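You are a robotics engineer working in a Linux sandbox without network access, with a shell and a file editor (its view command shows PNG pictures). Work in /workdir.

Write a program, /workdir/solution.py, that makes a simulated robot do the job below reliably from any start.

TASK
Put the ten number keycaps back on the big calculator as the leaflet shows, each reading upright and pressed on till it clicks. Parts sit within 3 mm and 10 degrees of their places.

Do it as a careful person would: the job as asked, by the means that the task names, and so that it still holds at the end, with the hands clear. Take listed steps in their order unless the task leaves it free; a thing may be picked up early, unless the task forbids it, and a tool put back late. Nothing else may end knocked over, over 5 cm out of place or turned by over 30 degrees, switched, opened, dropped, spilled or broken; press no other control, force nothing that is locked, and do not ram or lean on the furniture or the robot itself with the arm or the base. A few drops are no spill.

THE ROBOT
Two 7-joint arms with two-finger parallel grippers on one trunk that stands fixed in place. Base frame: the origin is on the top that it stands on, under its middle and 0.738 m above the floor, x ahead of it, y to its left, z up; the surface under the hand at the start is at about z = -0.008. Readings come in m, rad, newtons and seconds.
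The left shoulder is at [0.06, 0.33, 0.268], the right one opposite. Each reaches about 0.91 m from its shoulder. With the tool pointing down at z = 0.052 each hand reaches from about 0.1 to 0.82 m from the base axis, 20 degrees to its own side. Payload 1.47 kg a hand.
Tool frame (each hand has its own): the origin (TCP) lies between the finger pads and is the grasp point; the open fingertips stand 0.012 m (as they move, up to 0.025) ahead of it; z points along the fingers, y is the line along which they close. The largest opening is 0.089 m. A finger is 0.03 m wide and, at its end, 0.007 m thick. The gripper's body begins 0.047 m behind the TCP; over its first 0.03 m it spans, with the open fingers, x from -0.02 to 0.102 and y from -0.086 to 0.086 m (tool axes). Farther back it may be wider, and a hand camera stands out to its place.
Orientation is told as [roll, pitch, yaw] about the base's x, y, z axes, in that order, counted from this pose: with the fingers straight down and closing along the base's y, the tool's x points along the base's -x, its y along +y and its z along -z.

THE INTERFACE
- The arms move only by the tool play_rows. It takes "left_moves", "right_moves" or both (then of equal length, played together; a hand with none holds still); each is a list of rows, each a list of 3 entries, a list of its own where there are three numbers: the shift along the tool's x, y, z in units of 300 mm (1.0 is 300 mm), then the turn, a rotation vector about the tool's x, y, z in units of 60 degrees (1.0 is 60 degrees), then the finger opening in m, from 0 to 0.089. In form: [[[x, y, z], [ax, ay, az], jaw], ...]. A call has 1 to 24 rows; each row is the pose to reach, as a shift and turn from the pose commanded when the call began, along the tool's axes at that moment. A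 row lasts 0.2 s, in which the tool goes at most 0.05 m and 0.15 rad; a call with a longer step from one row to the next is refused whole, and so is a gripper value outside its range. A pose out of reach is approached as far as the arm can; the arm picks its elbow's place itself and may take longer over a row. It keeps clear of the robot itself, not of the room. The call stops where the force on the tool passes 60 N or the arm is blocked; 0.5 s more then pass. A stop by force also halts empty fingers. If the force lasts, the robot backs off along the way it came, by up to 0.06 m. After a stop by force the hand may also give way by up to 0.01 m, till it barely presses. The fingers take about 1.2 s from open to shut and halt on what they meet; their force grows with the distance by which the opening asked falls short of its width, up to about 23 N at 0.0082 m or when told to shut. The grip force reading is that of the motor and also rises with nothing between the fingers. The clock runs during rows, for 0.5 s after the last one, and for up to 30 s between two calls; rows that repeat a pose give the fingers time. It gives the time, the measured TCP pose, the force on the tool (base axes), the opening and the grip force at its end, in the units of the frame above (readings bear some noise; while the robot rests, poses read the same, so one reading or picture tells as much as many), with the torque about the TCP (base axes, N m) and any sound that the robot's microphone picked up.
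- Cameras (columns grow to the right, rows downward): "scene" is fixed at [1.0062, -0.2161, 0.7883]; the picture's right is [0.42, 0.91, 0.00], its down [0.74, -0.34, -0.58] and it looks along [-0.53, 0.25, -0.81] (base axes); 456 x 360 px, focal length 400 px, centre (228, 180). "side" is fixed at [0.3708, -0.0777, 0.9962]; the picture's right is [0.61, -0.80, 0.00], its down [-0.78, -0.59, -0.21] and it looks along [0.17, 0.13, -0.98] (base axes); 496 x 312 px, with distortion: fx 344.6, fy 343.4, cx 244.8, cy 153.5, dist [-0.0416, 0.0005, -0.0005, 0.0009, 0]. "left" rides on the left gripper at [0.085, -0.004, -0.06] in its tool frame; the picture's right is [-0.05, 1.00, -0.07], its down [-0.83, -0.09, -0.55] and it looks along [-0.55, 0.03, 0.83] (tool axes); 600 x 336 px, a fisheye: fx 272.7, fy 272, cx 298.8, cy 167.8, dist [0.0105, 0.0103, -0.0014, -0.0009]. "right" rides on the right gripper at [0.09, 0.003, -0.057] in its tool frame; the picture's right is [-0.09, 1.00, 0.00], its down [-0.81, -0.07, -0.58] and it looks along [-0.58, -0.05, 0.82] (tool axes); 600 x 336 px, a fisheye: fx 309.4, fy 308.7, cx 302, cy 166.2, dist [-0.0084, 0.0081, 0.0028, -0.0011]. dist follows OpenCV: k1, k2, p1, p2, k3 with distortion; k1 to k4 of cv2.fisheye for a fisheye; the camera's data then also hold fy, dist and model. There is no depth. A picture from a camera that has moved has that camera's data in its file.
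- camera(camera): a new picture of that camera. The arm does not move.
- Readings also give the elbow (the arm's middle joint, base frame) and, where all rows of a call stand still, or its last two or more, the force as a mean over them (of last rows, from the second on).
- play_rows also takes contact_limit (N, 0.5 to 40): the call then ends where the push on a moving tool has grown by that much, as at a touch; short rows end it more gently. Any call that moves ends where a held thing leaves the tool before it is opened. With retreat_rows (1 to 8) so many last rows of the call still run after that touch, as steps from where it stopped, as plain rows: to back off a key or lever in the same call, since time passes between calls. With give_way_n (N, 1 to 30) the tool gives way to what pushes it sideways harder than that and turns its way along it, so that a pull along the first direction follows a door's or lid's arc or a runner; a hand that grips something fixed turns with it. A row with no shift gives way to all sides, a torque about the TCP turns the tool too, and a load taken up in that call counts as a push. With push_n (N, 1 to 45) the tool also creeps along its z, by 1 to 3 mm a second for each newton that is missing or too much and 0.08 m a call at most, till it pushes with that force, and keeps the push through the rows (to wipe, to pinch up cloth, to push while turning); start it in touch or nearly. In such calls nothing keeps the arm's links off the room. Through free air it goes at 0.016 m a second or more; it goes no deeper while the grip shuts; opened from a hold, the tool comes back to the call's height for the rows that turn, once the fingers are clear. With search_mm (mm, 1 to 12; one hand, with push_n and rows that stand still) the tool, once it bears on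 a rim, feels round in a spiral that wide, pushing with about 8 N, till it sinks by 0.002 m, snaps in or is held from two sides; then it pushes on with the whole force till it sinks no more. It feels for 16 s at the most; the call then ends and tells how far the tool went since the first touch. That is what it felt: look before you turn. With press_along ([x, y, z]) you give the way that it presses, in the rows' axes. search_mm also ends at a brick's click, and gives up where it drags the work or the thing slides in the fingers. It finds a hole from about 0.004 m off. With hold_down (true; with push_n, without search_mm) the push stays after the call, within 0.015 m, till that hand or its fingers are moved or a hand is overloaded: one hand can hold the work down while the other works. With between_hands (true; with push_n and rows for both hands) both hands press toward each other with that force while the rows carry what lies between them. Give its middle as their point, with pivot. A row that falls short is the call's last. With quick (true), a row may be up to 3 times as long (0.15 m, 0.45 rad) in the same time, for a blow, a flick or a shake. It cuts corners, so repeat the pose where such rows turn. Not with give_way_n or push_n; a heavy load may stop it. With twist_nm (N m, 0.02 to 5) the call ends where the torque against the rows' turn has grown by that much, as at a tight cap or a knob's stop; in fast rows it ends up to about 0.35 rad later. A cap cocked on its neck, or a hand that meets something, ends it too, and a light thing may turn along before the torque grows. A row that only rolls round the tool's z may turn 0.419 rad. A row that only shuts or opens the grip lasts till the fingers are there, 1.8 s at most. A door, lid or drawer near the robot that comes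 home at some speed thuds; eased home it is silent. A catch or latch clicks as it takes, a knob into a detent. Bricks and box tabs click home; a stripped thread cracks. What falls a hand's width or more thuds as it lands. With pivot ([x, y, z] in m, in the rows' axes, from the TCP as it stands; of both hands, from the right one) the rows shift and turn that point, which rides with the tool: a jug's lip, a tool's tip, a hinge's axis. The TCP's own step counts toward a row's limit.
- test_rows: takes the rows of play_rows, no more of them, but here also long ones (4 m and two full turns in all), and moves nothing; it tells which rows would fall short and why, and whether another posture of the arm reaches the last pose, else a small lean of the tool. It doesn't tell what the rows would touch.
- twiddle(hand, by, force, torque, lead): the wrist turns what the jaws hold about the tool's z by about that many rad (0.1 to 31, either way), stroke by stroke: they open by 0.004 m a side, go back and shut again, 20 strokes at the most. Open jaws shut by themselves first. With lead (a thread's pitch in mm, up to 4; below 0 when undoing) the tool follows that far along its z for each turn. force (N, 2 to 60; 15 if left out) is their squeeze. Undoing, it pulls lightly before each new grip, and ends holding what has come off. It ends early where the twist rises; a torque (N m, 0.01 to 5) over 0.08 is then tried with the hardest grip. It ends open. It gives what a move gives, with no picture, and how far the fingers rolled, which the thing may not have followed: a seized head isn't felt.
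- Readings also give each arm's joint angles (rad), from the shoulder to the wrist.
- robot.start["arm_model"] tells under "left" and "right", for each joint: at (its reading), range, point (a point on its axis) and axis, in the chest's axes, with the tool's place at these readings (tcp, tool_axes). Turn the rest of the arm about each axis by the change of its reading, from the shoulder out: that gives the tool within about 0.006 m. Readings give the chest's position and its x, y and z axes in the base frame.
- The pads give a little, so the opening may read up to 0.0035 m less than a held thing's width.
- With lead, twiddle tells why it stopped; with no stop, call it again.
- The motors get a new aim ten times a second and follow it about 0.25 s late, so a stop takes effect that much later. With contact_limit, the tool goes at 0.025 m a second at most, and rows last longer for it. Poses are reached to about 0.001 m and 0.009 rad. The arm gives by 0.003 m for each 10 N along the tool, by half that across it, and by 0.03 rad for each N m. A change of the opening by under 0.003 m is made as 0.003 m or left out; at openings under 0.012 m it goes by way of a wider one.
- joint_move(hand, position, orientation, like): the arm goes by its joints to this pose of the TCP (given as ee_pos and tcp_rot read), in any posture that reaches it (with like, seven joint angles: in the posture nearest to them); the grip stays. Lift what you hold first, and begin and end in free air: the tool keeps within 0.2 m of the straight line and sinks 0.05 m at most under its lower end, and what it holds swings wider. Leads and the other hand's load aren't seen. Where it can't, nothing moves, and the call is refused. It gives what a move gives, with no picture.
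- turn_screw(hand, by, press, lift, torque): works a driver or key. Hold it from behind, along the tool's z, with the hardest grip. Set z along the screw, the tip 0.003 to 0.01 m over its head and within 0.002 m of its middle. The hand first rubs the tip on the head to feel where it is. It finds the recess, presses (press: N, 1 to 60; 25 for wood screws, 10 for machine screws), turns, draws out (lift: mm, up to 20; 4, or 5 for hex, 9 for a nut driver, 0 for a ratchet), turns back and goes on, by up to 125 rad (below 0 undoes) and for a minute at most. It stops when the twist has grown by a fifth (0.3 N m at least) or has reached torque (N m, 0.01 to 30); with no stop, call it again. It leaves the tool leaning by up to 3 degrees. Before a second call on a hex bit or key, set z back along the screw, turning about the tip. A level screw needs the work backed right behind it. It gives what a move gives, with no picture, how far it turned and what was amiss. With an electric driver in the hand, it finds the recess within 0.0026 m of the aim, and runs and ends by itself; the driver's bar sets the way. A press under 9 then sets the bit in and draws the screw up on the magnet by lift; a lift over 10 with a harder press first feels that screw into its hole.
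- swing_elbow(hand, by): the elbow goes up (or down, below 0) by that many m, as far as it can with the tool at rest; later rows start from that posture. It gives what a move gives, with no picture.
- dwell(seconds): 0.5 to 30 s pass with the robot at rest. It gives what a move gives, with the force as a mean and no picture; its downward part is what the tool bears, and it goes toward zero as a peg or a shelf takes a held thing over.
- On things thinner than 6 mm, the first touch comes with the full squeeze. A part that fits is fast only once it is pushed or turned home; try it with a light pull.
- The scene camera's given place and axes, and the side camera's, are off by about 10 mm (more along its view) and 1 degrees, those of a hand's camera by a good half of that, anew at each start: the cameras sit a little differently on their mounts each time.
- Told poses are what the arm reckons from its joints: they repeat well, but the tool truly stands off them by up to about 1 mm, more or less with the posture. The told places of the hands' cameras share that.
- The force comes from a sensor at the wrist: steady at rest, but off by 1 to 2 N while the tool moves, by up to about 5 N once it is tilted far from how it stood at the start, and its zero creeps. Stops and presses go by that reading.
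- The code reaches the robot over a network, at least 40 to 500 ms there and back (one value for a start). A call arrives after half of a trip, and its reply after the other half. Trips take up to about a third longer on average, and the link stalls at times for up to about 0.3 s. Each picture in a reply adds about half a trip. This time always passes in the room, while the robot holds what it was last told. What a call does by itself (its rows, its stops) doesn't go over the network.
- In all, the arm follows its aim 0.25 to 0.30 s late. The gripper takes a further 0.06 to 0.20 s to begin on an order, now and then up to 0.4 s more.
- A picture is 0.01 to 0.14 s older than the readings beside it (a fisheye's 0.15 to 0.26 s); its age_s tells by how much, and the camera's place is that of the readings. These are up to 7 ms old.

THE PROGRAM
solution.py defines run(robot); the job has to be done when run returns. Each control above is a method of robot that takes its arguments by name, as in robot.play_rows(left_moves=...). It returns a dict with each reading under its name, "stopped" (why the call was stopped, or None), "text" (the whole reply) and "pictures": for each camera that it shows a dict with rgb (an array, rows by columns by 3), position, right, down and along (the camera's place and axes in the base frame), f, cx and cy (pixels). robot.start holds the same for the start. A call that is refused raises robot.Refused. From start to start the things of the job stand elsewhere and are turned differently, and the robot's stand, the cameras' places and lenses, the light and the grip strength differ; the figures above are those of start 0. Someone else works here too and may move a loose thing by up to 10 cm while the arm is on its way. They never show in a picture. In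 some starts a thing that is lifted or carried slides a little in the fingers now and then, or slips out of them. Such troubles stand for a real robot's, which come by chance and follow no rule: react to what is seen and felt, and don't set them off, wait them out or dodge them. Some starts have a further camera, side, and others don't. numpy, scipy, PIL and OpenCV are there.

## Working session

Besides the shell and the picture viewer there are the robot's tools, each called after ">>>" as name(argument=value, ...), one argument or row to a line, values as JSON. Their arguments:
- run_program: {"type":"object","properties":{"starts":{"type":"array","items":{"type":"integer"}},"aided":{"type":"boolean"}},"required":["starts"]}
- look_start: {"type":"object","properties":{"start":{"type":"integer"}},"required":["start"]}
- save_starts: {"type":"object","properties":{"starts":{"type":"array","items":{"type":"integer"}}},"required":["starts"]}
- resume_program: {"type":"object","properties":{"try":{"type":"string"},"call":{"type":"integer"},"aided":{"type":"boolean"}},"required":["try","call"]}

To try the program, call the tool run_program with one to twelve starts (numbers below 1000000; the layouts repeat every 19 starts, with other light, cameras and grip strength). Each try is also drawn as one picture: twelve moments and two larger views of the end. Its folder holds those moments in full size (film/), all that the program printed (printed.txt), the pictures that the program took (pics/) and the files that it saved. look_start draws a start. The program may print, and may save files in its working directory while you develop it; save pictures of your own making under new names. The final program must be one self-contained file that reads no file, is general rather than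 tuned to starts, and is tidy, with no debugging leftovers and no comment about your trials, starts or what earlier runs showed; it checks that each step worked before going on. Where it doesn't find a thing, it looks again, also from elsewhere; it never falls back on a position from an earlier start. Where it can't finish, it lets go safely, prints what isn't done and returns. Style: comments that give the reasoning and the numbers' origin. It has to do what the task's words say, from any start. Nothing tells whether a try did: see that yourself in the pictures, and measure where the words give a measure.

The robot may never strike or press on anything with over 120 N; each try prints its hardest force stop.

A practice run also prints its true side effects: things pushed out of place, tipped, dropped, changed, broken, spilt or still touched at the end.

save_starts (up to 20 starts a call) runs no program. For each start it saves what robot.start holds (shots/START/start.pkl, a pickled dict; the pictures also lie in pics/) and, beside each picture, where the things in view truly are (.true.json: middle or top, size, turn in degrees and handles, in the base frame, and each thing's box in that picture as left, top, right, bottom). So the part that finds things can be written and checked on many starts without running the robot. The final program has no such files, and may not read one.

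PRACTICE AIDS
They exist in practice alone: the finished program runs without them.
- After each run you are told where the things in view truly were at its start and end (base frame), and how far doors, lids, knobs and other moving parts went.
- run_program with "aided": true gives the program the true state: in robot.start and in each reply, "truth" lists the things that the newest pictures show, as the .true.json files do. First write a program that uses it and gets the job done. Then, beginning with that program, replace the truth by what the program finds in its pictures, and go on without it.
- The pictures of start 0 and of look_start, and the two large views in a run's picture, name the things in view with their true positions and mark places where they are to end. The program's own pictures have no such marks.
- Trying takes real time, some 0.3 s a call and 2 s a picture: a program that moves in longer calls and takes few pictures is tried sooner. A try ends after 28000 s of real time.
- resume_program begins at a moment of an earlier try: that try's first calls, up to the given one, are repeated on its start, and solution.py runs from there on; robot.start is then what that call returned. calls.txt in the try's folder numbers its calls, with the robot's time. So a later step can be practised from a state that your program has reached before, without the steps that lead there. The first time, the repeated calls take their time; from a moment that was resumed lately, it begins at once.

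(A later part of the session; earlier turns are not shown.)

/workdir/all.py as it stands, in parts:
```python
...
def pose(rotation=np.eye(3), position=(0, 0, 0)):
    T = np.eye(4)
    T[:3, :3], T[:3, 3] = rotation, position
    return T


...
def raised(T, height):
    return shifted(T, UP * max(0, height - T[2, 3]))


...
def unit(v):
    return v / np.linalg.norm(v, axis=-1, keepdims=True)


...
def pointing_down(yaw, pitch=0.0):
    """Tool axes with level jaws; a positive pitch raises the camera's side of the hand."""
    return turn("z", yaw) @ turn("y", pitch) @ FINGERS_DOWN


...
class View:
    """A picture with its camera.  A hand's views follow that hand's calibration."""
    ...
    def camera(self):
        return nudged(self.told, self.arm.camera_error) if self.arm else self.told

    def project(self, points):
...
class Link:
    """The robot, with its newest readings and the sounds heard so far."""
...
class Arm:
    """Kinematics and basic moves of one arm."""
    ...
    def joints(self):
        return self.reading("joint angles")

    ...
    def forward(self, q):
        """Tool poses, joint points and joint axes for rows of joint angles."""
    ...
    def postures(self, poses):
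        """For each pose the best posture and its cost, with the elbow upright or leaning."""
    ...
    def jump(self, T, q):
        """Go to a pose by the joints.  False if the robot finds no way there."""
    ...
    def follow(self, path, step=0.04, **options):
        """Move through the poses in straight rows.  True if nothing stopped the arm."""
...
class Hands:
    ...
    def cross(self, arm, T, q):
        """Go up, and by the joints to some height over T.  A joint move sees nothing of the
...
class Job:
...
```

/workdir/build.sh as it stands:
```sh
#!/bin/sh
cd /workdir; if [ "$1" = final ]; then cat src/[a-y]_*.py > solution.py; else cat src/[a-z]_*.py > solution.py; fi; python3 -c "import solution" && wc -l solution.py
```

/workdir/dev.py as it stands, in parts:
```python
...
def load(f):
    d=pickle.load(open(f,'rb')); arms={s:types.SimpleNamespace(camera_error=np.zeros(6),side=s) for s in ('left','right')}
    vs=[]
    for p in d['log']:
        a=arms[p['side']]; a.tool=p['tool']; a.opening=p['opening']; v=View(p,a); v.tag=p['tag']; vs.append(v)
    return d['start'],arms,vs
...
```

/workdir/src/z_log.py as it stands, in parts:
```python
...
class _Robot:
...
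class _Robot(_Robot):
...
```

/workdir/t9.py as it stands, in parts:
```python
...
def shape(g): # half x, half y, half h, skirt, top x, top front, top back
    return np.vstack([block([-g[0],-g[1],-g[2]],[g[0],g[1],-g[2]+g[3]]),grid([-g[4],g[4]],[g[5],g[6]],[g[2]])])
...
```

```bash
cd /workdir/runs/040_start304000 && ls pics | grep png | tr '\n' ' '; cat pics/197_left.json; python3 - <<'E'
from PIL import Image, ImageDraw
import glob
fs=['film/00_0s.png','film/04_169s.png','film/05_239s.png','film/06_332s.png','film/07_462s.png','film/08_636s.png']
ims=[Image.open(f).convert('RGB') for f in fs]
w,h=ims[0].size
print(w,h)
M=Image.new('RGB',(w*3,h*2))
for i,im in enumerate(ims): M.paste(im,((i%3)*w,(i//3)*h))
M.save('/tmp/m1.png')
E
cat /workdir/src/z_log.py; cat /workdir/tr.sh
```

```text
000_left.png 000_right.png 000_scene.png 000_side.png 007_right.png 012_left.png 016_left.png 019_left.png 024_left.png 030_left.png 036_left.png 041_left.png 046_left.png 055_left.png 062_right.png 065_right.png 070_right.png 076_right.png 082_right.png 087_right.png 092_right.png 100_right.png 106_left.png 110_left.png 115_left.png 120_left.png 126_left.png 132_left.png 137_left.png 143_left.png 149_left.png 155_left.png 160_left.png 166_left.png 170_left.png 175_left.png 180_left.png 186_left.png 192_left.png 197_left.png 203_left.png 208_left.png 213_left.png 219_left.png 225_right.png 229_right.png 236_left.png 242_left.png 252_left.png 257_left.png 264_left.png 278_left.png 290_left.png 294_left.png 302_left.png 315_left.png 327_left.png 332_left.png 342_left.png 356_left.png 365_left.png 370_left.png 380_left.png 393_left.png 405_left.png 409_left.png 416_left.png 431_left.png 442_left.png 448_left.png 458_left.png 473_left.png 483_left.png 494_left.png 499_left.png 504_left.png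 509_left.png 520_left.png 524_left.png 532_left.png 547_left.png 558_left.png 569_left.png 573_left.png 578_left.png 584_left.png 595_left.png 600_left.png 607_left.png 622_left.png 631_left.png 636_left.png 643_left.png 657_left.png 666_left.png 671_left.png 678_left.png 692_left.png 697_left.png 702_left.png {"position": [0.6715, 0.1992, 0.168], "right": [-0.9957, 0.0931, -0.0035], "down": [0.0932, 0.9952, -0.0303], "along": [0.0006, -0.0306, -0.9996], "f": 256.7, "cx": 289.7, "cy": 174.8, "fy": 256.1, "dist": [0.0458, 0.0247, 0.0014, -0.0014], "model": "fisheye", "age_s": 0.164}640 400


# ======== development logging (not part of the final program)
import pickle, time, functools, traceback
np.set_printoptions(precision=3, suppress=True, linewidth=200)
_DIG = [4, 9, 1, 6, 0, 7, 2, 5, 8, 3]
_L = dict(views=[], lines=[], depth=0, calls=0, job=None, truth=None, events=[])
def _say(*a):
    j = _L['job']
    _L['lines'].append(f"[{_L['calls']:4d} {j.link.readings['time_s']:6.0f}s v{len(_L['views']):3d}] " + '  ' * _L['depth'] + ' '.join(map(str, a)))
def _f(x):
    if isinstance(x, Cap): return f"Cap({x.digit} {x.scores.max():.2f} sup{x.support:.2f} m{x.merit:.2f} at{(x.centre*1000).round(1)} tilt{np.degrees(np.arccos(np.clip(x.pose[2,2],-1,1))):.0f} yaw{np.degrees(yaw_of(x.pose)):.0f})"
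    if isinstance(x, Plan): return f"Plan({x.cost:.1f} {x.kind[0]} {[int(k) for k in x.kind[1:]]} stem={x.to_stem} open{x.opening*1000:.0f} in-tool{(np.linalg.inv(x.grasp)[:3,3]*1000).round(1)} goal{(x.goal[:3,3]*1000).round()} lean{np.degrees(np.arcsin(x.goal[2,0])):.0f} q7 {x.q_pick[6]:.1f}>{x.q_goal[6]:.1f})"
    if isinstance(x, Arm): return x.side
    if isinstance(x, View): return 'view'
    if isinstance(x, np.ndarray) and x.shape == (4, 4): return f"T{(x[:3,3]*1000).round(1)}y{np.degrees(yaw_of(x)):.1f}"
    if isinstance(x, (list, tuple)): return '(' + ','.join(map(_f, x[:4])) + ')'
    if isinstance(x, (float, np.floating)): return f"{x:.4f}"
    if isinstance(x, (np.ndarray,)): return str(x.round(4)) if x.size < 8 else 'arr'
    if isinstance(x, (int, bool, np.bool_, str, type(None))): return str(x)
    return ''
def _wrap(owner, name, args=True, extra=None):
    f = owner[name] if isinstance(owner, dict) else getattr(owner, name)
    @functools.wraps(f)
    def g(*a, **k):
        _L['depth'] += 1; t = time.time()
        try: r = f(*a, **k)
        finally: _L['depth'] -= 1
        _say(name, ' '.join(map(_f, a)) if args else '', '->', _f(r), extra(a, r) if extra else '')
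        _L['events'].append((name, r if isinstance(r, (bool, np.bool_)) else r is not None))
        return r
    if isinstance(owner, dict): owner[name] = g
    else: setattr(owner, name, g)
def _state(arm): return f"{_f(arm.tool)} F{arm.force.round(1)} w{arm.opening*1000:.1f}"
def _near_truth(p):
    c = [t for t in _L['truth'] or [] if 'number' in t['name']]
    return min(c, key=lambda t: np.linalg.norm(t['centre'] - p)) if c else None
def _looked(a, v):
    arm = a[0]
    _L['views'].append(dict(v.lens, rgb=cv2.imencode('.png', v.lens['rgb'])[1], tool=arm.tool, side=arm.side, opening=arm.opening, q=arm.joints, truth=_L['truth'], call=_L['calls'], keypad=_L['job'].desk.keypad, filled=list(_L['job'].desk.filled), caps=[(c.pose, c.digit) for c in _L['job'].desk.caps]))
    t = _near_truth(apply(arm.tool, [0, 0, .025])); s = _state(arm)
    if t and np.linalg.norm(t['centre'] - apply(arm.tool, [0, 0, .025])) < .06: s += f" true in-tool {(apply(np.linalg.inv(arm.tool), t['centre'])*1000).round(1)} tilt{t['tilt']}"
    return s
class _Robot:
    def __init__(s, r):
        s.r = r; s.start = r.start; s.Refused = r.Refused
        if r.start.get('time_s', 1) > 0.5 or 'right' not in r.start['pictures']:
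            s.start = dict(r.dwell(seconds=0.5)); s.start['arm_model'] = r.start.get('arm_model') or _MODEL
            s.start['pictures'] = {c: r.camera(camera=c)['pictures'][c] for c in ('scene', 'left', 'right')}
_MODEL = {"left": {"at": [-1.19154, -0.21764, 0.92171, 2.10644, 0.18832, 1.17304, 2.78677], "range": [[-3.05433, 3.05433], [-2.02458, 2.05949], [-3.05433, 3.05433], [-0.05236, 3.15905], [-3.05433, 3.05433], [-1.65806, 3.10669], [-3.05433, 3.05433]], "point": [[0.06, 0.33, 0.0], [0.06, 0.33, 0.0], [0.0366, 0.2712, 0.2861], [0.0869, 0.2845, 0.293], [0.4158, 0.3909, 0.231], [0.4158, 0.3909, 0.231], [0.4872, 0.4172, 0.1341]], "axis": [[0.0, 0.0, -1.0], [-0.9289, 0.3703, 0.0], [0.08, 0.2006, -0.9764], [-0.2735, 0.9463, 0.1721], [-0.8651, -0.3203, 0.3861], [-0.3475, 0.9377, -0.0007], [-0.0015, 0.0002, 1.0]], "slides": [False, False, False, False, False, False, False], "tcp": [0.4874, 0.4172, -0.0157], "tool_axes": [[-1.0, 0.0001, -0.0015], [0.0001, 1.0, -0.0002], [0.0015, -0.0002, -1.0]]}, "right": {"at": [0.81838, -0.26424, -0.15341, 2.07624, -0.04049, 1.32628, -2.45899], "range": [[-3.05433, 3.05433], [-2.02458, 2.05949], [-3.05433, 3.05433], [-0.05236, 3.15905], [-3.05433, 3.05433], [-1.65806, 3.10669], [-3.05433, 3.05433]], "point": [[0.06, -0.33, 0.0], [0.06, -0.33, 0.0], [0.0077, -0.3858, 0.2829], [0.0478, -0.3548, 0.2964], [0.3228, -0.1365, 0.2888], [0.3228, -0.1365, 0.2888], [0.3819, -0.0886, 0.1918]], "axis": [[0.0, 0.0, 1.0], [-0.73, 0.6834, 0.0], [-0.1784, -0.1906, 0.9653], [-0.6206, 0.7831, 0.0399], [0.7545, 0.6102, -0.2417], [-0.6288, 0.7776, 0.0006], [0.0, 0.0008, -1.0]], "slides": [False, False, False, False, False, False, False], "tcp": [0.3819, -0.0885, 0.042], "tool_axes": [[-1.0, 0.0027, 0.0], [0.0027, 1.0, 0.0008], [0.0, 0.0008, -1.0]]}}
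class _Robot(_Robot):
    def __getattr__(s, n):
        def g(**k):
            try: r = getattr(s.r, n)(**k)
            except s.r.Refused as e:
                _say('REFUSED', n, e, k.get('hand'), np.round(k.get('position', 0), 3), np.round(k.get('like', 0), 2)); _L['events'].append(('refused', False)); raise
            _L['calls'] += 1
            if n == 'camera': _L['truth'] = r.get('truth')
            if r.get('heard'): _say('HEARD', r['heard'])
            if 'left the' in r['text'] or 'leaves' in r['text'] or 'slip' in r['text']: _say('TEXT', r['text'][-300:].replace('\n', ' '))
            if r.get('stopped') and 'as much as was asked' not in r['stopped']: _say('STOPPED', r['stopped']); _L['events'].append(('stop:' + r['stopped'][:50], False))
            for q in r:
                if 'out of reach' in q: _say('REACH', q[:12], str(r[q])[:140]); _L['events'].append(('reach', False))
            if n == 'play_rows' and _L.get('press'):
                _say('   ', _state(_L['press']))
            return r
        return g
_run, _init, _press = run, Job.__init__, Arm.push_down
def _i(s, robot): _init(s, robot); _L['job'] = s
def _p(arm, *a):
    _L['press'] = arm
    try: return _press(arm, *a)
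    finally: _L['press'] = None
Job.__init__, Arm.push_down = _i, _p
for _n in [n for n in vars(Job) if not n.startswith('_') and n not in ('forget', 'has_clicked', 'track_keypad', 'caps_missing', 'left_to_do') and callable(getattr(Job, n))]: _wrap(Job, _n)
_wrap(Job, 'track_keypad', extra=lambda a, r: _f(a[0].desk.keypad) + ' share %.2f' % _L['share'])
_fe = fit_edges
def fit_edges(*a, **k):
    r = _fe(*a, **k); _L['share'] = r[1]; return r
_wrap(Hands, 'draw_away', True, lambda a, r: _state(a[1]))
_wrap(Hands, 'lift', True, lambda a, r: _state(a[1]))
_wrap(Hands, 'carry', False, lambda a, r: _state(a[1]))
_wrap(Hands, 'transfer', False, lambda a, r: a[1].side + ' ' + _f(a[2]) + str(a[1].joints.round(1)))
_descend = Hands.descend
def _de(s, arm, T):
    r = _descend(s, arm, T)
    if not r: _say('DESCENT FAILED', _f(T), s.desk.in_doubt); _L['events'].append(('descend', False))
    return r
Hands.descend = _de
_wrap(Arm, 'look', extra=_looked)
for _n in ('touch', 'set_jaw'): _wrap(Arm, _n, extra=lambda a, r: _state(a[0]))
for _n in ('find_leaflet', 'calibrate', 'choose_plan', 'find_any_pose', 'find_face_up', 'find_held'): _wrap(globals(), _n, False)
for _n in ('changed_spots',): _wrap(Desk, _n, False)
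CHAOS = 0
_carry, _dropped, _rng = Hands.carry, set(), np.random.default_rng()
def _chaos_carry(s, arm, goal, q, grasp):
    ok = _carry(s, arm, goal, q, grasp); n = len(s.desk.filled)
    if CHAOS and ok and n not in _dropped and clearance(goal[None, :3, 3] * [1, 1, 0], [s.desk.case_box()]) < 0.01:
        _dropped.add(n)
        if _rng.random() < CHAOS:
            off = _rng.normal(0, 0.02, 2) * (_rng.random() < 0.7)
            arm.follow([shifted(arm.aim, [0, 0, 0.012 * off.any()]), shifted(arm.aim, [*off, 0.012 * off.any()])], contact_limit=4)
            arm.set_jaw(0.03); arm.shift(UP * 0.02); arm.set_jaw(0); _say('CHAOS drop', off); _L['events'].append(('chaos', False))
            return False
    return ok
Hands.carry = _chaos_carry
_identify = Job.identify
def _id(s, point, v):
    c = _identify(s, point, v); loose = [t for t in _L['truth'] or [] if 'number' in t['name'] and all(np.linalg.norm(s.desk.seat(d)[:3, 3] - t['centre']) > 0.003 for d in s.desk.filled)]
    if loose:
        t = min(loose, key=lambda t: np.linalg.norm(t['centre'] - point)); bad = c is not None and (np.linalg.norm(c.centre - t['centre']) > 0.0035 or abs(np.degrees(np.arccos(np.clip(c.pose[2, 2], -1, 1))) - t['tilt']) > 10)
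        _say('TRUE', np.array(t['centre']) * 1000, 'tilt', t['tilt'], 'yaw', t['yaw'], 'point off', ((point - t['centre']) * 1000).round(), 'WRONG' if bad else '')
        if bad: _L['events'].append(('wrong pose', False))
    return c
Job.identify = _id
def run(robot):
    t = time.time()
    try: _run(_Robot(robot))
    finally:
        j = _L['job']; d = j.desk
        open('trace.txt', 'w').write('\n'.join(_L['lines']) + '\n')
        pickle.dump(dict(start=j.link.robot.start, log=_L['views'], err={a.side: a.camera_error for a in j.arms}, desk=dict(vars(d), caps=[])), open('log.pkl', 'wb'))
        print('filled', d.filled, 'real', round(time.time() - t), 'pics', len(_L['views']), 'fails', dict(Counter(n for n, r in _L['events'] if not r and n not in ('touch', 'set_jaw', 'take_stock', 'let_go', 'do', 'sits_on_stem', 'map_desk', 'search_calculator', 'check_keys', 'move_cap', 'locate_leaflet', 'shows_on_stem'))), 'laid', sum(n == 'lay_down' for n, r in _L['events']))
#!/bin/sh
# compact trace: tr.sh RUN [from] [to] 
awk -v a=${2:-0} -v b=${3:-99999} '{n=substr($0,2,4)+0; if(n>=a&&n<=b)print}' runs/$1/trace.txt | sed -E 's/ +/ /g; s/\[ /[/g; s/ \]/]/g; s/(pick|put_on_stem) .*-> /\1 -> /' | cut -c1-200
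```

View /tmp/m1.png

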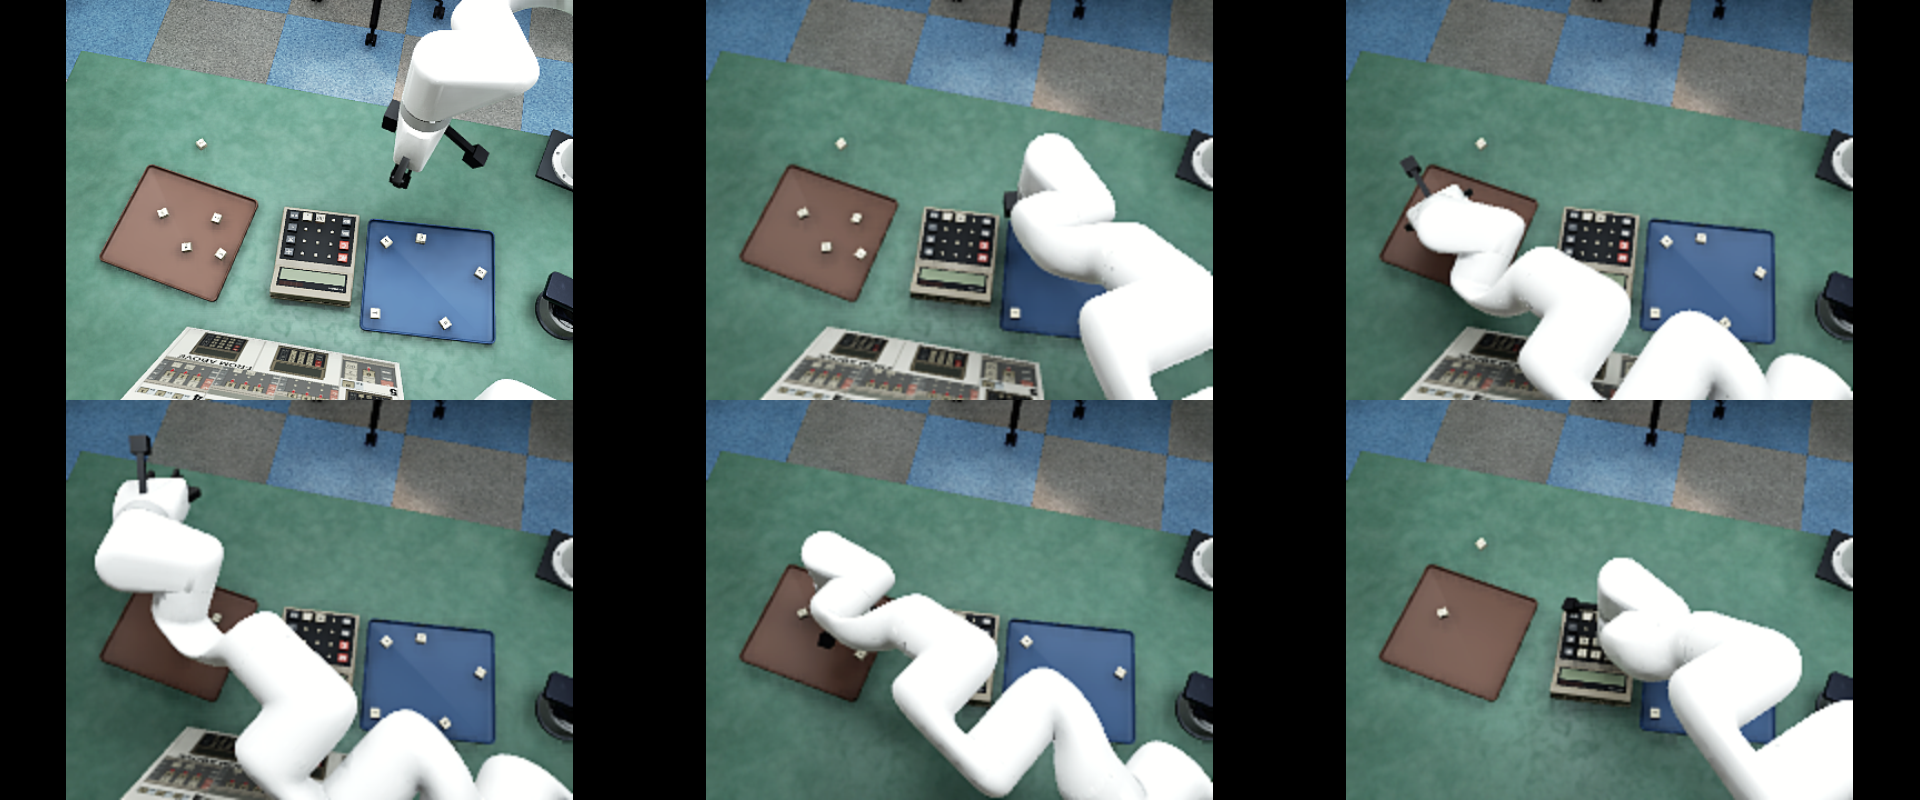

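```bash
cd /workdir && cp solution.py /tmp/final_040.py && cat > solution.py <<'E'
import numpy as np
def run(robot):
    s = robot.start
    print(s['text'][:1500])
    for c in ('scene', 'side'):
        try: robot.camera(camera=c)
        except Exception as e: print(e)
E
```

```text
(no output)
```

>>> resume_program(
  try="040_start304000",
  call=200,
)

```text
start 304000: the program ran to its end; ended at 346 s after 2 calls; force stops 0; side effects: keypad leaflet on the floor; picture: runs/041_start304000/film.png
truly, at the start (base frame, m): big desk calculator middle [0.495, 0.112, 0.02], turned 19.0 degrees; number keycap middle [0.376, 0.022, 0.003], turned -114.0 degrees; number keycap middle [0.314, -0.016, 0.003], turned -166.0 degrees; number keycap middle [0.337, 0.168, 0.003], turned -67.0 degrees; number keycap middle [0.205, 0.126, 0.003], turned -33.0 degrees; number keycap middle [0.177, 0.0, 0.003], turned -100.0 degrees; number keycap middle [0.721, 0.131, 0.003], turned 97.0 degrees; number keycap middle [0.843, -0.01, -0.001], turned 154.0 degrees; number keycap middle [0.674, 0.195, 0.003], turned 81.0 degrees; number keycap middle [0.745, 0.213, 0.003], turned 34.0 degrees; number keycap middle [0.829, 0.17, 0.003], turned 51.0 degrees; blue keycap tray middle [0.267, 0.056, -0.002], turned 20.0 degrees; calculator leaflet middle [0.432, 0.386, 0.125], turned 16.0 degrees
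truly, at the end (base frame, m): big desk calculator middle [0.495, 0.112, 0.02], turned 19.0 degrees; number keycap middle [0.376, 0.022, 0.003], turned -114.0 degrees; number keycap middle [0.314, -0.016, 0.003], turned -166.0 degrees; number keycap middle [0.337, 0.168, 0.003], turned -67.0 degrees; number keycap middle [0.205, 0.126, 0.003], turned -33.0 degrees; number keycap middle [0.177, 0.0, 0.003], turned -100.0 degrees; number keycap middle [0.843, -0.01, -0.001], turned 154.0 degrees; number keycap middle [0.829, 0.17, 0.003], turned 51.0 degrees; brown keycap tray middle [0.777, 0.186, -0.002], turned 6.0 degrees; receipt cover tray middle [0.734, 0.407, -0.2], turned 16.0 degrees
time_s: 345.2
left_ee_pos: [0.8058, 0.0444, 0.0398]
left_tcp_rot: [0.0, 1.002, 2.096]
left_ft_force: [0.2, -1.3, 0.0]
left_ft_torque: [0.11, 0.02, 0.07]
left_grip_width: 0.034
left_grasp_force: 0.2
left_joint angles: [-0.096, 1.241, 0.658, 1.147, 0.726, 0.346, -1.717]
left_elbow: [0.352, 0.3261, 0.323]
right_ee_pos: [0.2209, -0.6799, 0.3799]
right_tcp_rot: [0.0, 0.004, -2.599]
right_ft_force: [-0.4, 0.2, 0.1]
right_ft_torque: [-0.02, -0.06, 0.02]
right_grip_width: 0.034
right_grasp_force: 0.1
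right_joint angles: [-1.107, -0.298, -0.03, 1.911, -0.005, 1.529, -1.676]
right_elbow: [0.0419, -0.2978, 0.5631]
left joints allow a turn about the tool's z of: [2.269, -4.887]
the left forearm leant on something, up to 43 N
chest position: [0.0001, 0.0, 0.268]
chest axes: [[1.0, 0.0, 0.0], [0.0, 1.0, 0.0], [0.0, 0.0, 1.0]]
heard: thud, thud
hardest press of base, trunk or arm so far: 37 N
```

```bash
cd /workdir && cp /tmp/final_040.py solution.py && ls runs/041_start304000/pics | tail; ls shots | tr '\n' ' '; python3 - <<'E'
import json,glob,collections
import numpy as np
d=collections.defaultdict(list)
for f in glob.glob('shots/*/pics/*.true.json')+glob.glob('shots/*/*.true.json'):
    j=json.load(open(f))
    items=j if isinstance(j,list) else j.get('things',j)
    for t in items:
        d[t['name']].append((f,t))
for k,v in d.items():
    print(k,len(v),{a:b for a,b in v[0][1].items() if a!='name'})
E
cat ed.py; cat margins.py | head -40; ls runs | sed 's/_start.*//' | uniq -c | tail -15
```

```text
236_scene.json
236_scene.png
237_side.json
237_side.png
0 1 10 11 12 13 14 15 16 17 18 19 2 3 4 5 6 7 8 9 big desk calculator 80 {'centre': [0.335, 0.022, 0.019], 'size': [0.17, 0.205, 0.057], 'yaw': -81.0, 'tilt': 0, 'foot_top_z': [-0.01, 0.048], 'box': [195, 84, 273, 169]}
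number keycap 800 {'centre': [0.204, 0.201, 0.001], 'size': [0.02, 0.019, 0.013], 'yaw': -63.0, 'tilt': 0, 'foot_top_z': [-0.006, 0.008], 'box': [174, 177, 183, 187]}
brown keycap tray 72 {'centre': [0.356, -0.232, -0.004], 'size': [0.251, 0.222, 0.012], 'yaw': -74.0, 'tilt': 0, 'foot_top_z': [-0.01, 0.002], 'box': [263, 64, 370, 156]}
calculator leaflet 80 {'centre': [0.581, -0.007, 0.123], 'size': [0.42, 0.193, 0.265], 'yaw': -74.0, 'tilt': 0, 'foot_top_z': [-0.01, 0.256], 'box': [156, -6, 301, 109]}
blue keycap tray 76 {'centre': [0.268, 0.277, -0.004], 'size': [0.251, 0.222, 0.012], 'yaw': -81.0, 'tilt': 0, 'foot_top_z': [-0.01, 0.002], 'box': [98, 119, 202, 215]}
def sub(f,a,b,n=1):
    import glob; f=glob.glob(f'/workdir/src/{f}_*.py')[0]
    s=open(f).read(); assert s.count(a)>=1,(f,a)
    assert n==0 or s.count(a)==n,(f,a,s.count(a)); open(f,'w').write(s.replace(a,b))
def cut(f,a,b,new):
    import glob; f=glob.glob(f'/workdir/src/{f}_*.py')[0]
    s=open(f).read(); i=s.index(a); j=s.index(b,i) if b else len(s); open(f,'w').write(s[:i]+new+s[j:])
import re,glob,sys,numpy as np
from collections import defaultdict
M=defaultdict(list)
for f in sorted(glob.glob(f'runs/{sys.argv[1]}_*/trace.txt')):
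    r=f.split('/')[1].replace('_start',':'); s=open(f).read()
    for m in re.finditer(r'track_keypad.*-> True.*share ([\d.]+)',s): M['track true (0.56)'].append((float(m[1]),r))
    for m in re.finditer(r'track_keypad.*-> False.*share ([\d.]+)',s): M['track false'].append((-float(m[1]),r))
    for m in re.finditer(r'calibrate  -> .*,([\d.]+)\)',s): M['calib (0.6)' if float(m[1])>.6 else 'calib false'].append((float(m[1])*(1 if float(m[1])>.6 else -1),r))
    for m in re.finditer(r'identify .*-> Cap\((\S+) ([\d.]+) sup([\d.]+) m([\d.]+)',s):
        if m[1]!='None': M['id score (.83)'].append((float(m[2]),r))
        M['id sup (.42)'].append((float(m[3]),r)); M['id merit'].append((float(m[4]),r))
    for m in re.finditer(r'sits_on_stem +Cap\((\S+) ([\d.]+) .*\n.*shows_on_stem.*\n.*(set_jaw|press)',s): M['press score (.83)'].append((float(m[2]),r))
    m=re.search(r'v *(\d+)\] +find_keypad',s); M['views to find keypad'].append((-int(m[1]),r))
    M['leaflet misses'].append((-len(re.findall(r'find_leaflet +-> None',s)),r))
    a=re.findall(r'v *(\d+)\] +fit ',s); b=re.findall(r'v *(\d+)\] +check_keys',s)
    if a and b: M['check views'].append((int(a[-1])-int(b[-1]),r))
for k,v in M.items(): v.sort(); print(k,len(v),'median',v[len(v)//2][0],v[:7])
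      1 027
      1 028
      1 029
     10 030
     12 031
     12 032
     12 033
      1 034
      1 035
      1 036
      1 037
      1 038
     12 039
     12 040
      1 041
```

View /workdir/runs/041_start304000/film.png

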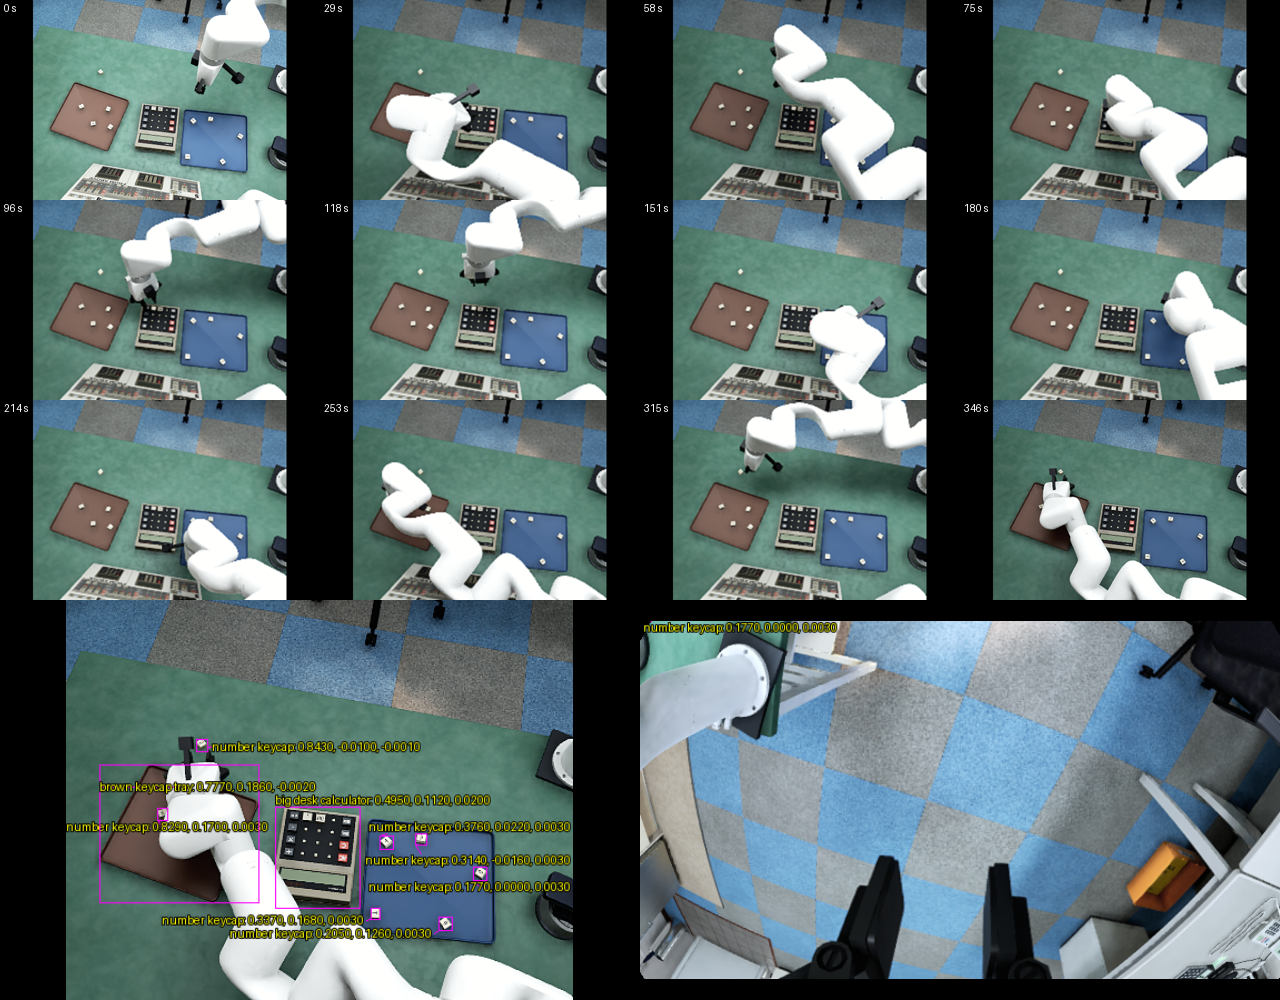

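```bash
cd /workdir && cat > /tmp/limb.py <<'E'
import sys; sys.path.insert(0,'/workdir')
import pickle, json, numpy as np, cv2
import solution as S
np.set_printoptions(precision=3,suppress=True,linewidth=200)
class R: pass
def arms_of(start):
    r=R(); r.start=start
    link=S.Link(r); return [S.Arm(link,s) for s in ('left','right')]
if __name__=='__main__':
    st=pickle.load(open('/workdir/shots/0/start.pkl','rb'))
    for a in arms_of(st):
        T,p,ax=a.forward(a.joints[None])
        print(a.side,a.joints); print(p[0]); print(ax[0])
    print(st.keys())
E
python3 /tmp/limb.py; python3 - <<'E'
from PIL import Image
fs=['/workdir/runs/041_start304000/pics/236_scene.png','/workdir/runs/041_start304000/pics/237_side.png','/workdir/runs/040_start304000/pics/000_scene.png','/workdir/runs/040_start304000/pics/000_side.png']
ims=[Image.open(f).convert('RGB') for f in fs]
ims=[i.resize((int(i.width*1.5),int(i.height*1.5))) for i in ims]
M=Image.new('RGB',(1500,1100))
for i,im in enumerate(ims): M.paste(im,((i%2)*750,(i//2)*550))
M.save('/tmp/m2.png')
E
```

```text
left [-1.143 -0.323  0.902  2.084  0.264  1.272  2.794]
[[0.06  0.33  0.268]
 [0.06  0.33  0.268]
 [0.021 0.245 0.546]
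 [0.072 0.256 0.556]
 [0.407 0.356 0.527]
 [0.407 0.356 0.527]
 [0.479 0.382 0.43 ]]
[[ 0.     0.    -1.   ]
 [-0.91   0.415  0.   ]
 [ 0.132  0.289 -0.948]
 [-0.256  0.934  0.249]
 [-0.899 -0.324  0.294]
 [-0.34   0.941 -0.   ]
 [-0.     0.     1.   ]]
right [ 0.499  0.021  0.098  1.927 -0.002  1.194 -2.545]
[[ 0.06  -0.33   0.268]
 [ 0.06  -0.33   0.268]
 [ 0.065 -0.327  0.561]
 [ 0.109 -0.298  0.56 ]
 [ 0.396 -0.102  0.506]
 [ 0.396 -0.102  0.506]
 [ 0.458 -0.06   0.409]]
[[ 0.     0.     1.   ]
 [-0.479  0.878  0.   ]
 [ 0.018  0.01   1.   ]
 [-0.562  0.827  0.002]
 [ 0.768  0.523 -0.368]
 [-0.563  0.827  0.   ]
 [-0.     0.    -1.   ]]
dict_keys(['stopped', 'text', 'time_s', 'left_ee_pos', 'left_tcp_rot', 'left_ft_force', 'left_ft_torque', 'left_grip_width', 'left_grasp_force', 'left_joint angles', 'left_elbow', 'right_ee_pos', 'right_tcp_rot', 'right_ft_force', 'right_ft_torque', 'right_grip_width', 'right_grasp_force', 'right_joint angles', 'right_elbow', 'chest position', 'chest axes', 'pictures', 'arm_model'])
```

View /tmp/m2.png

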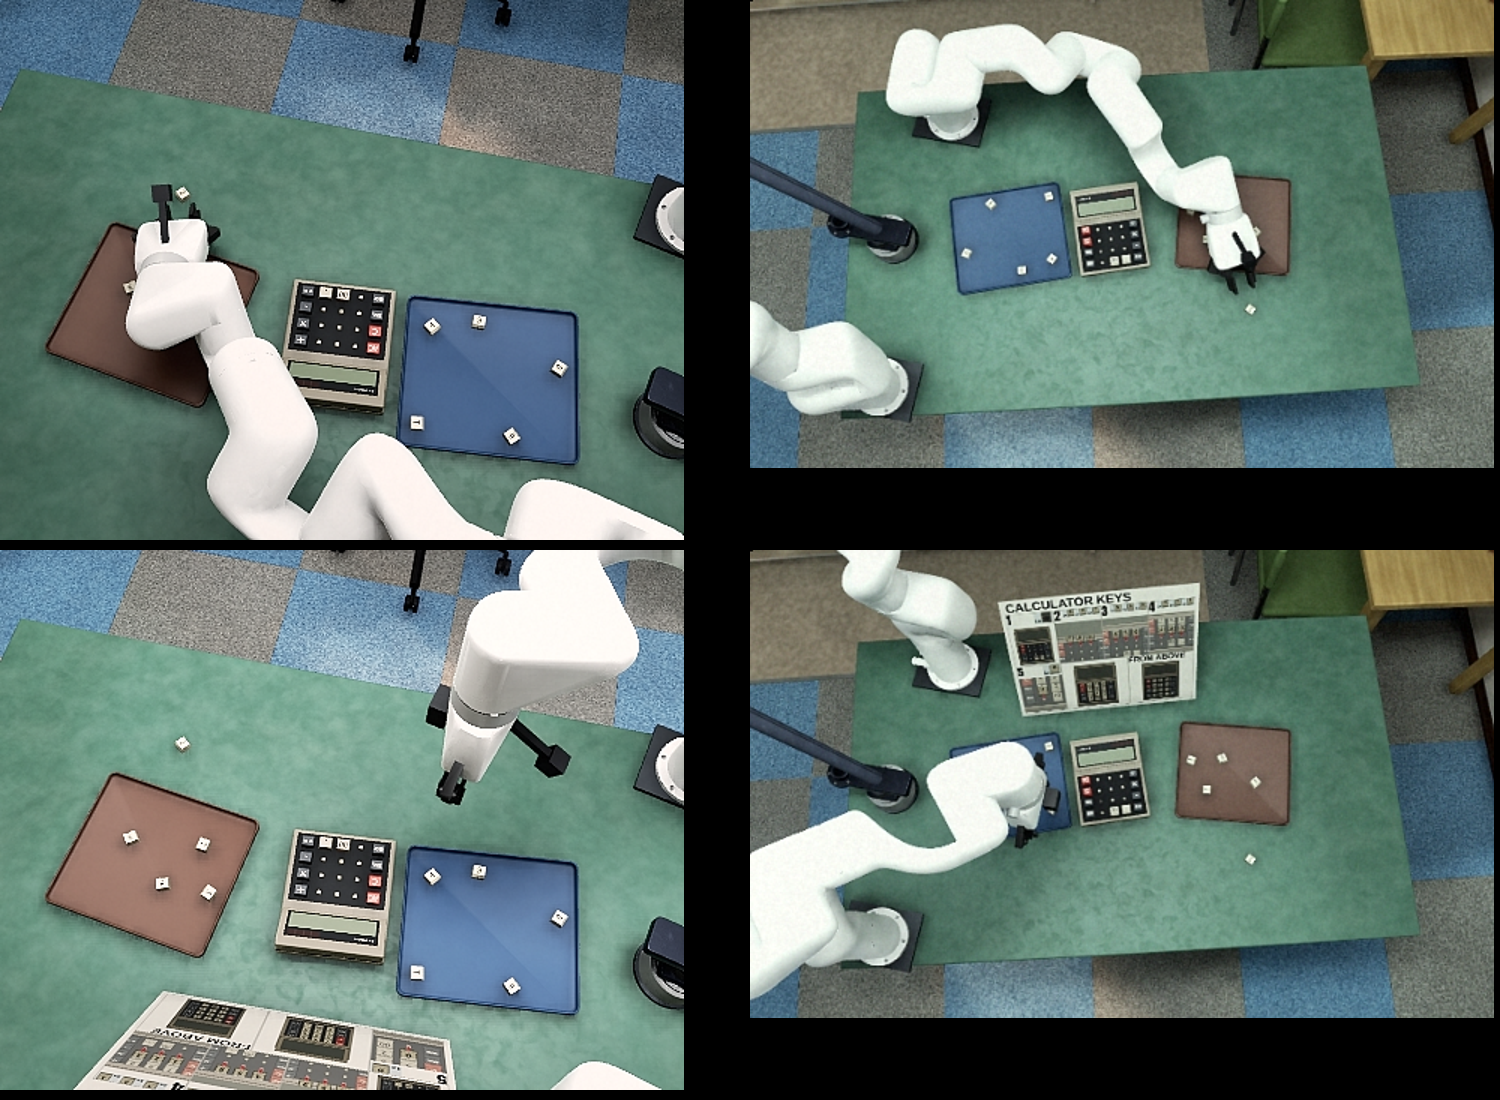

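```bash
cd /workdir && ./build.sh && cat >> solution.py <<'E'

def run(robot):
    r = _Robot(robot); job = Job(r); L, Rr = job.arms
    out = []
    def shoot(tag):
        robot.dwell(seconds=0.5)
        pics = {c: robot.camera(camera=c)['pictures'][c] for c in ('scene', 'side', 'right')}
        out.append((tag, L.joints, Rr.joints, pics)); print(tag, L.joints)
    # right hand looks sideways at the left arm
    for yaw in (-np.pi/2,):
        T = pose(pointing_down(yaw, -0.9), [0.45, -0.35, 0.3])
        for T in (pose(pointing_down(np.pi/2, -0.9), [0.45, -0.35, 0.3]), pose(pointing_down(-np.pi/2, -0.9), [0.45, -0.35, 0.3])):
            if (T @ Rr.mount)[1, 2] > 0.5:
                q, c = Rr.postures([T]); print('right', c, Rr.jump(T, q[0]))
    shoot('low')
    L.follow([raised(L.tool, 0.3)]); shoot('raised')
    for k, (p, yaw, pitch) in enumerate([((0.75, 0.2, 0.12), 1.0, 0), ((0.5, 0.1, 0.12), 2.0, 0), ((0.7, 0.3, 0.15), 3.0, 0.9), ((0.6, 0.2, 0.15), -1.2, 0.8)]):
        T = pose(pointing_down(yaw, pitch), p); q, c = L.postures([T]); print(c, q, L.jump(T, q[0])); shoot(k)
    pickle.dump((r.start, out), open('limbs.pkl', 'wb'))
E
```

```text
1997 solution.py
```

>>> resume_program(
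  try="040_start304000",
  call=200,
)

```text
start 304000: the program ran to its end; ended at 373 s after 34 calls; force stops 0; side effects: keypad leaflet on the floor; picture: runs/042_start304000/film.png
truly, at the start (base frame, m): big desk calculator middle [0.495, 0.112, 0.02], turned 19.0 degrees; number keycap middle [0.376, 0.022, 0.003], turned -114.0 degrees; number keycap middle [0.314, -0.016, 0.003], turned -166.0 degrees; number keycap middle [0.337, 0.168, 0.003], turned -67.0 degrees; number keycap middle [0.205, 0.126, 0.003], turned -33.0 degrees; number keycap middle [0.177, 0.0, 0.003], turned -100.0 degrees; number keycap middle [0.721, 0.131, 0.003], turned 97.0 degrees; number keycap middle [0.843, -0.01, -0.001], turned 154.0 degrees; number keycap middle [0.674, 0.195, 0.003], turned 81.0 degrees; number keycap middle [0.745, 0.213, 0.003], turned 34.0 degrees; number keycap middle [0.829, 0.17, 0.003], turned 51.0 degrees; blue keycap tray middle [0.267, 0.056, -0.002], turned 20.0 degrees; calculator leaflet middle [0.432, 0.386, 0.125], turned 16.0 degrees
truly, at the end (base frame, m): big desk calculator middle [0.495, 0.112, 0.02], turned 19.0 degrees; number keycap middle [0.376, 0.022, 0.003], turned -114.0 degrees; number keycap middle [0.314, -0.016, 0.003], turned -166.0 degrees; number keycap middle [0.337, 0.168, 0.003], turned -67.0 degrees; number keycap middle [0.205, 0.126, 0.003], turned -33.0 degrees; number keycap middle [0.177, 0.0, 0.003], turned -100.0 degrees; number keycap middle [0.721, 0.131, 0.003], turned 97.0 degrees; number keycap middle [0.843, -0.01, -0.001], turned 154.0 degrees; number keycap middle [0.674, 0.195, 0.003], turned 81.0 degrees; number keycap middle [0.745, 0.213, 0.003], turned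 34.0 degrees; number keycap middle [0.829, 0.17, 0.003], turned 51.0 degrees; brown keycap tray middle [0.777, 0.186, -0.002], turned 6.0 degrees; blue keycap tray middle [0.267, 0.056, -0.002], turned 20.0 degrees
right [0.] True
low [-0.096  1.241  0.658  1.147  0.726  0.346 -1.717]
raised [-0.056  0.803  0.517  1.138  0.599  0.628 -1.243]
[0.895] [[ 0.186  1.002 -0.     0.833  0.     1.306 -1.955]] True
0 [ 0.173  1.002  0.03   0.834 -0.024  1.307 -1.948]
[0.] [[ 0.482  0.223  0.     2.093  0.     0.826 -0.66 ]] True
1 [ 0.497  0.222 -0.016  2.098  0.003  0.819 -0.667]
[0.] [[-0.408  0.487  0.516  2.211  0.201 -0.408 -0.42 ]] True
2 [-0.394  0.482  0.494  2.21   0.164 -0.4   -0.382]
[0.395] [[ 0.527  0.895 -0.108  1.04  -0.451  1.809  2.404]] True
3 [ 0.559  0.89  -0.166  1.052 -0.415  1.792  2.386]
```

```bash
cd /workdir && cp /tmp/final_040.py solution.py && cat > /tmp/ov.py <<'E'
import sys; sys.path.insert(0,'/tmp')
from limb import *
st,out=pickle.load(open('/workdir/runs/042_start304000/limbs.pkl','rb'))
L,Rr=arms_of(st)
def balls(a,q):
    T,p,ax=a.forward(q[None]); p=p[0]; ax=ax[0]; T=T[0]
    fw=-a.mirror*ax[4]; up=-a.mirror*ax[2]; z=T[:3,2]
    return np.array([p[1]+0.07*ax[1], p[1]+0.08*up+0.07*ax[1], p[1]+0.15*up+0.03*ax[1],p[1]+0.22*up, p[3]-0.035*ax[3], p[3]+0.03*ax[3], p[3]+0.07*ax[3],
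        p[4]-0.27*fw, p[4]-0.2*fw,p[4]-0.14*fw,p[4]-0.06*fw-0.04*ax[5],p[4]-0.04*ax[5],p[4]+0.04*ax[5],p[6]-0.1*z,p[6]-0.04*z])
rows=[]
for tag,q,qr,pics in out:
    row=[]
    for c in ('scene','side','right'):
        v=S.View(pics[c]); im=cv2.resize(np.uint8(v.rgb),None,fx=1.2,fy=1.2)
        for i,b in enumerate(balls(L,q)):
            ray=S.unit(b-v.camera[:3,3]); u=S.unit(np.cross(ray,[0,.3,1])); w=np.cross(ray,u)
            ring=np.array([b+0.05*(np.cos(t)*u+np.sin(t)*w) for t in np.linspace(0,6.283,30)])
            cv2.polylines(im,[np.int32(v.project(ring)*1.2)],False,(255,0,0),1)
            cv2.putText(im,str(i),tuple(np.int32(v.project(b)*1.2).tolist()),0,0.4,(0,0,255),1)
        row.append(cv2.copyMakeBorder(im,0,440-im.shape[0],0,0,0))
    rows.append(np.hstack(row))
cv2.imwrite('/tmp/o1.png',np.vstack(rows[:3])[...,::-1]); cv2.imwrite('/tmp/o2.png',np.vstack(rows[3:])[...,::-1])
E
python3 /tmp/ov.py
```

```text
(no output)
```

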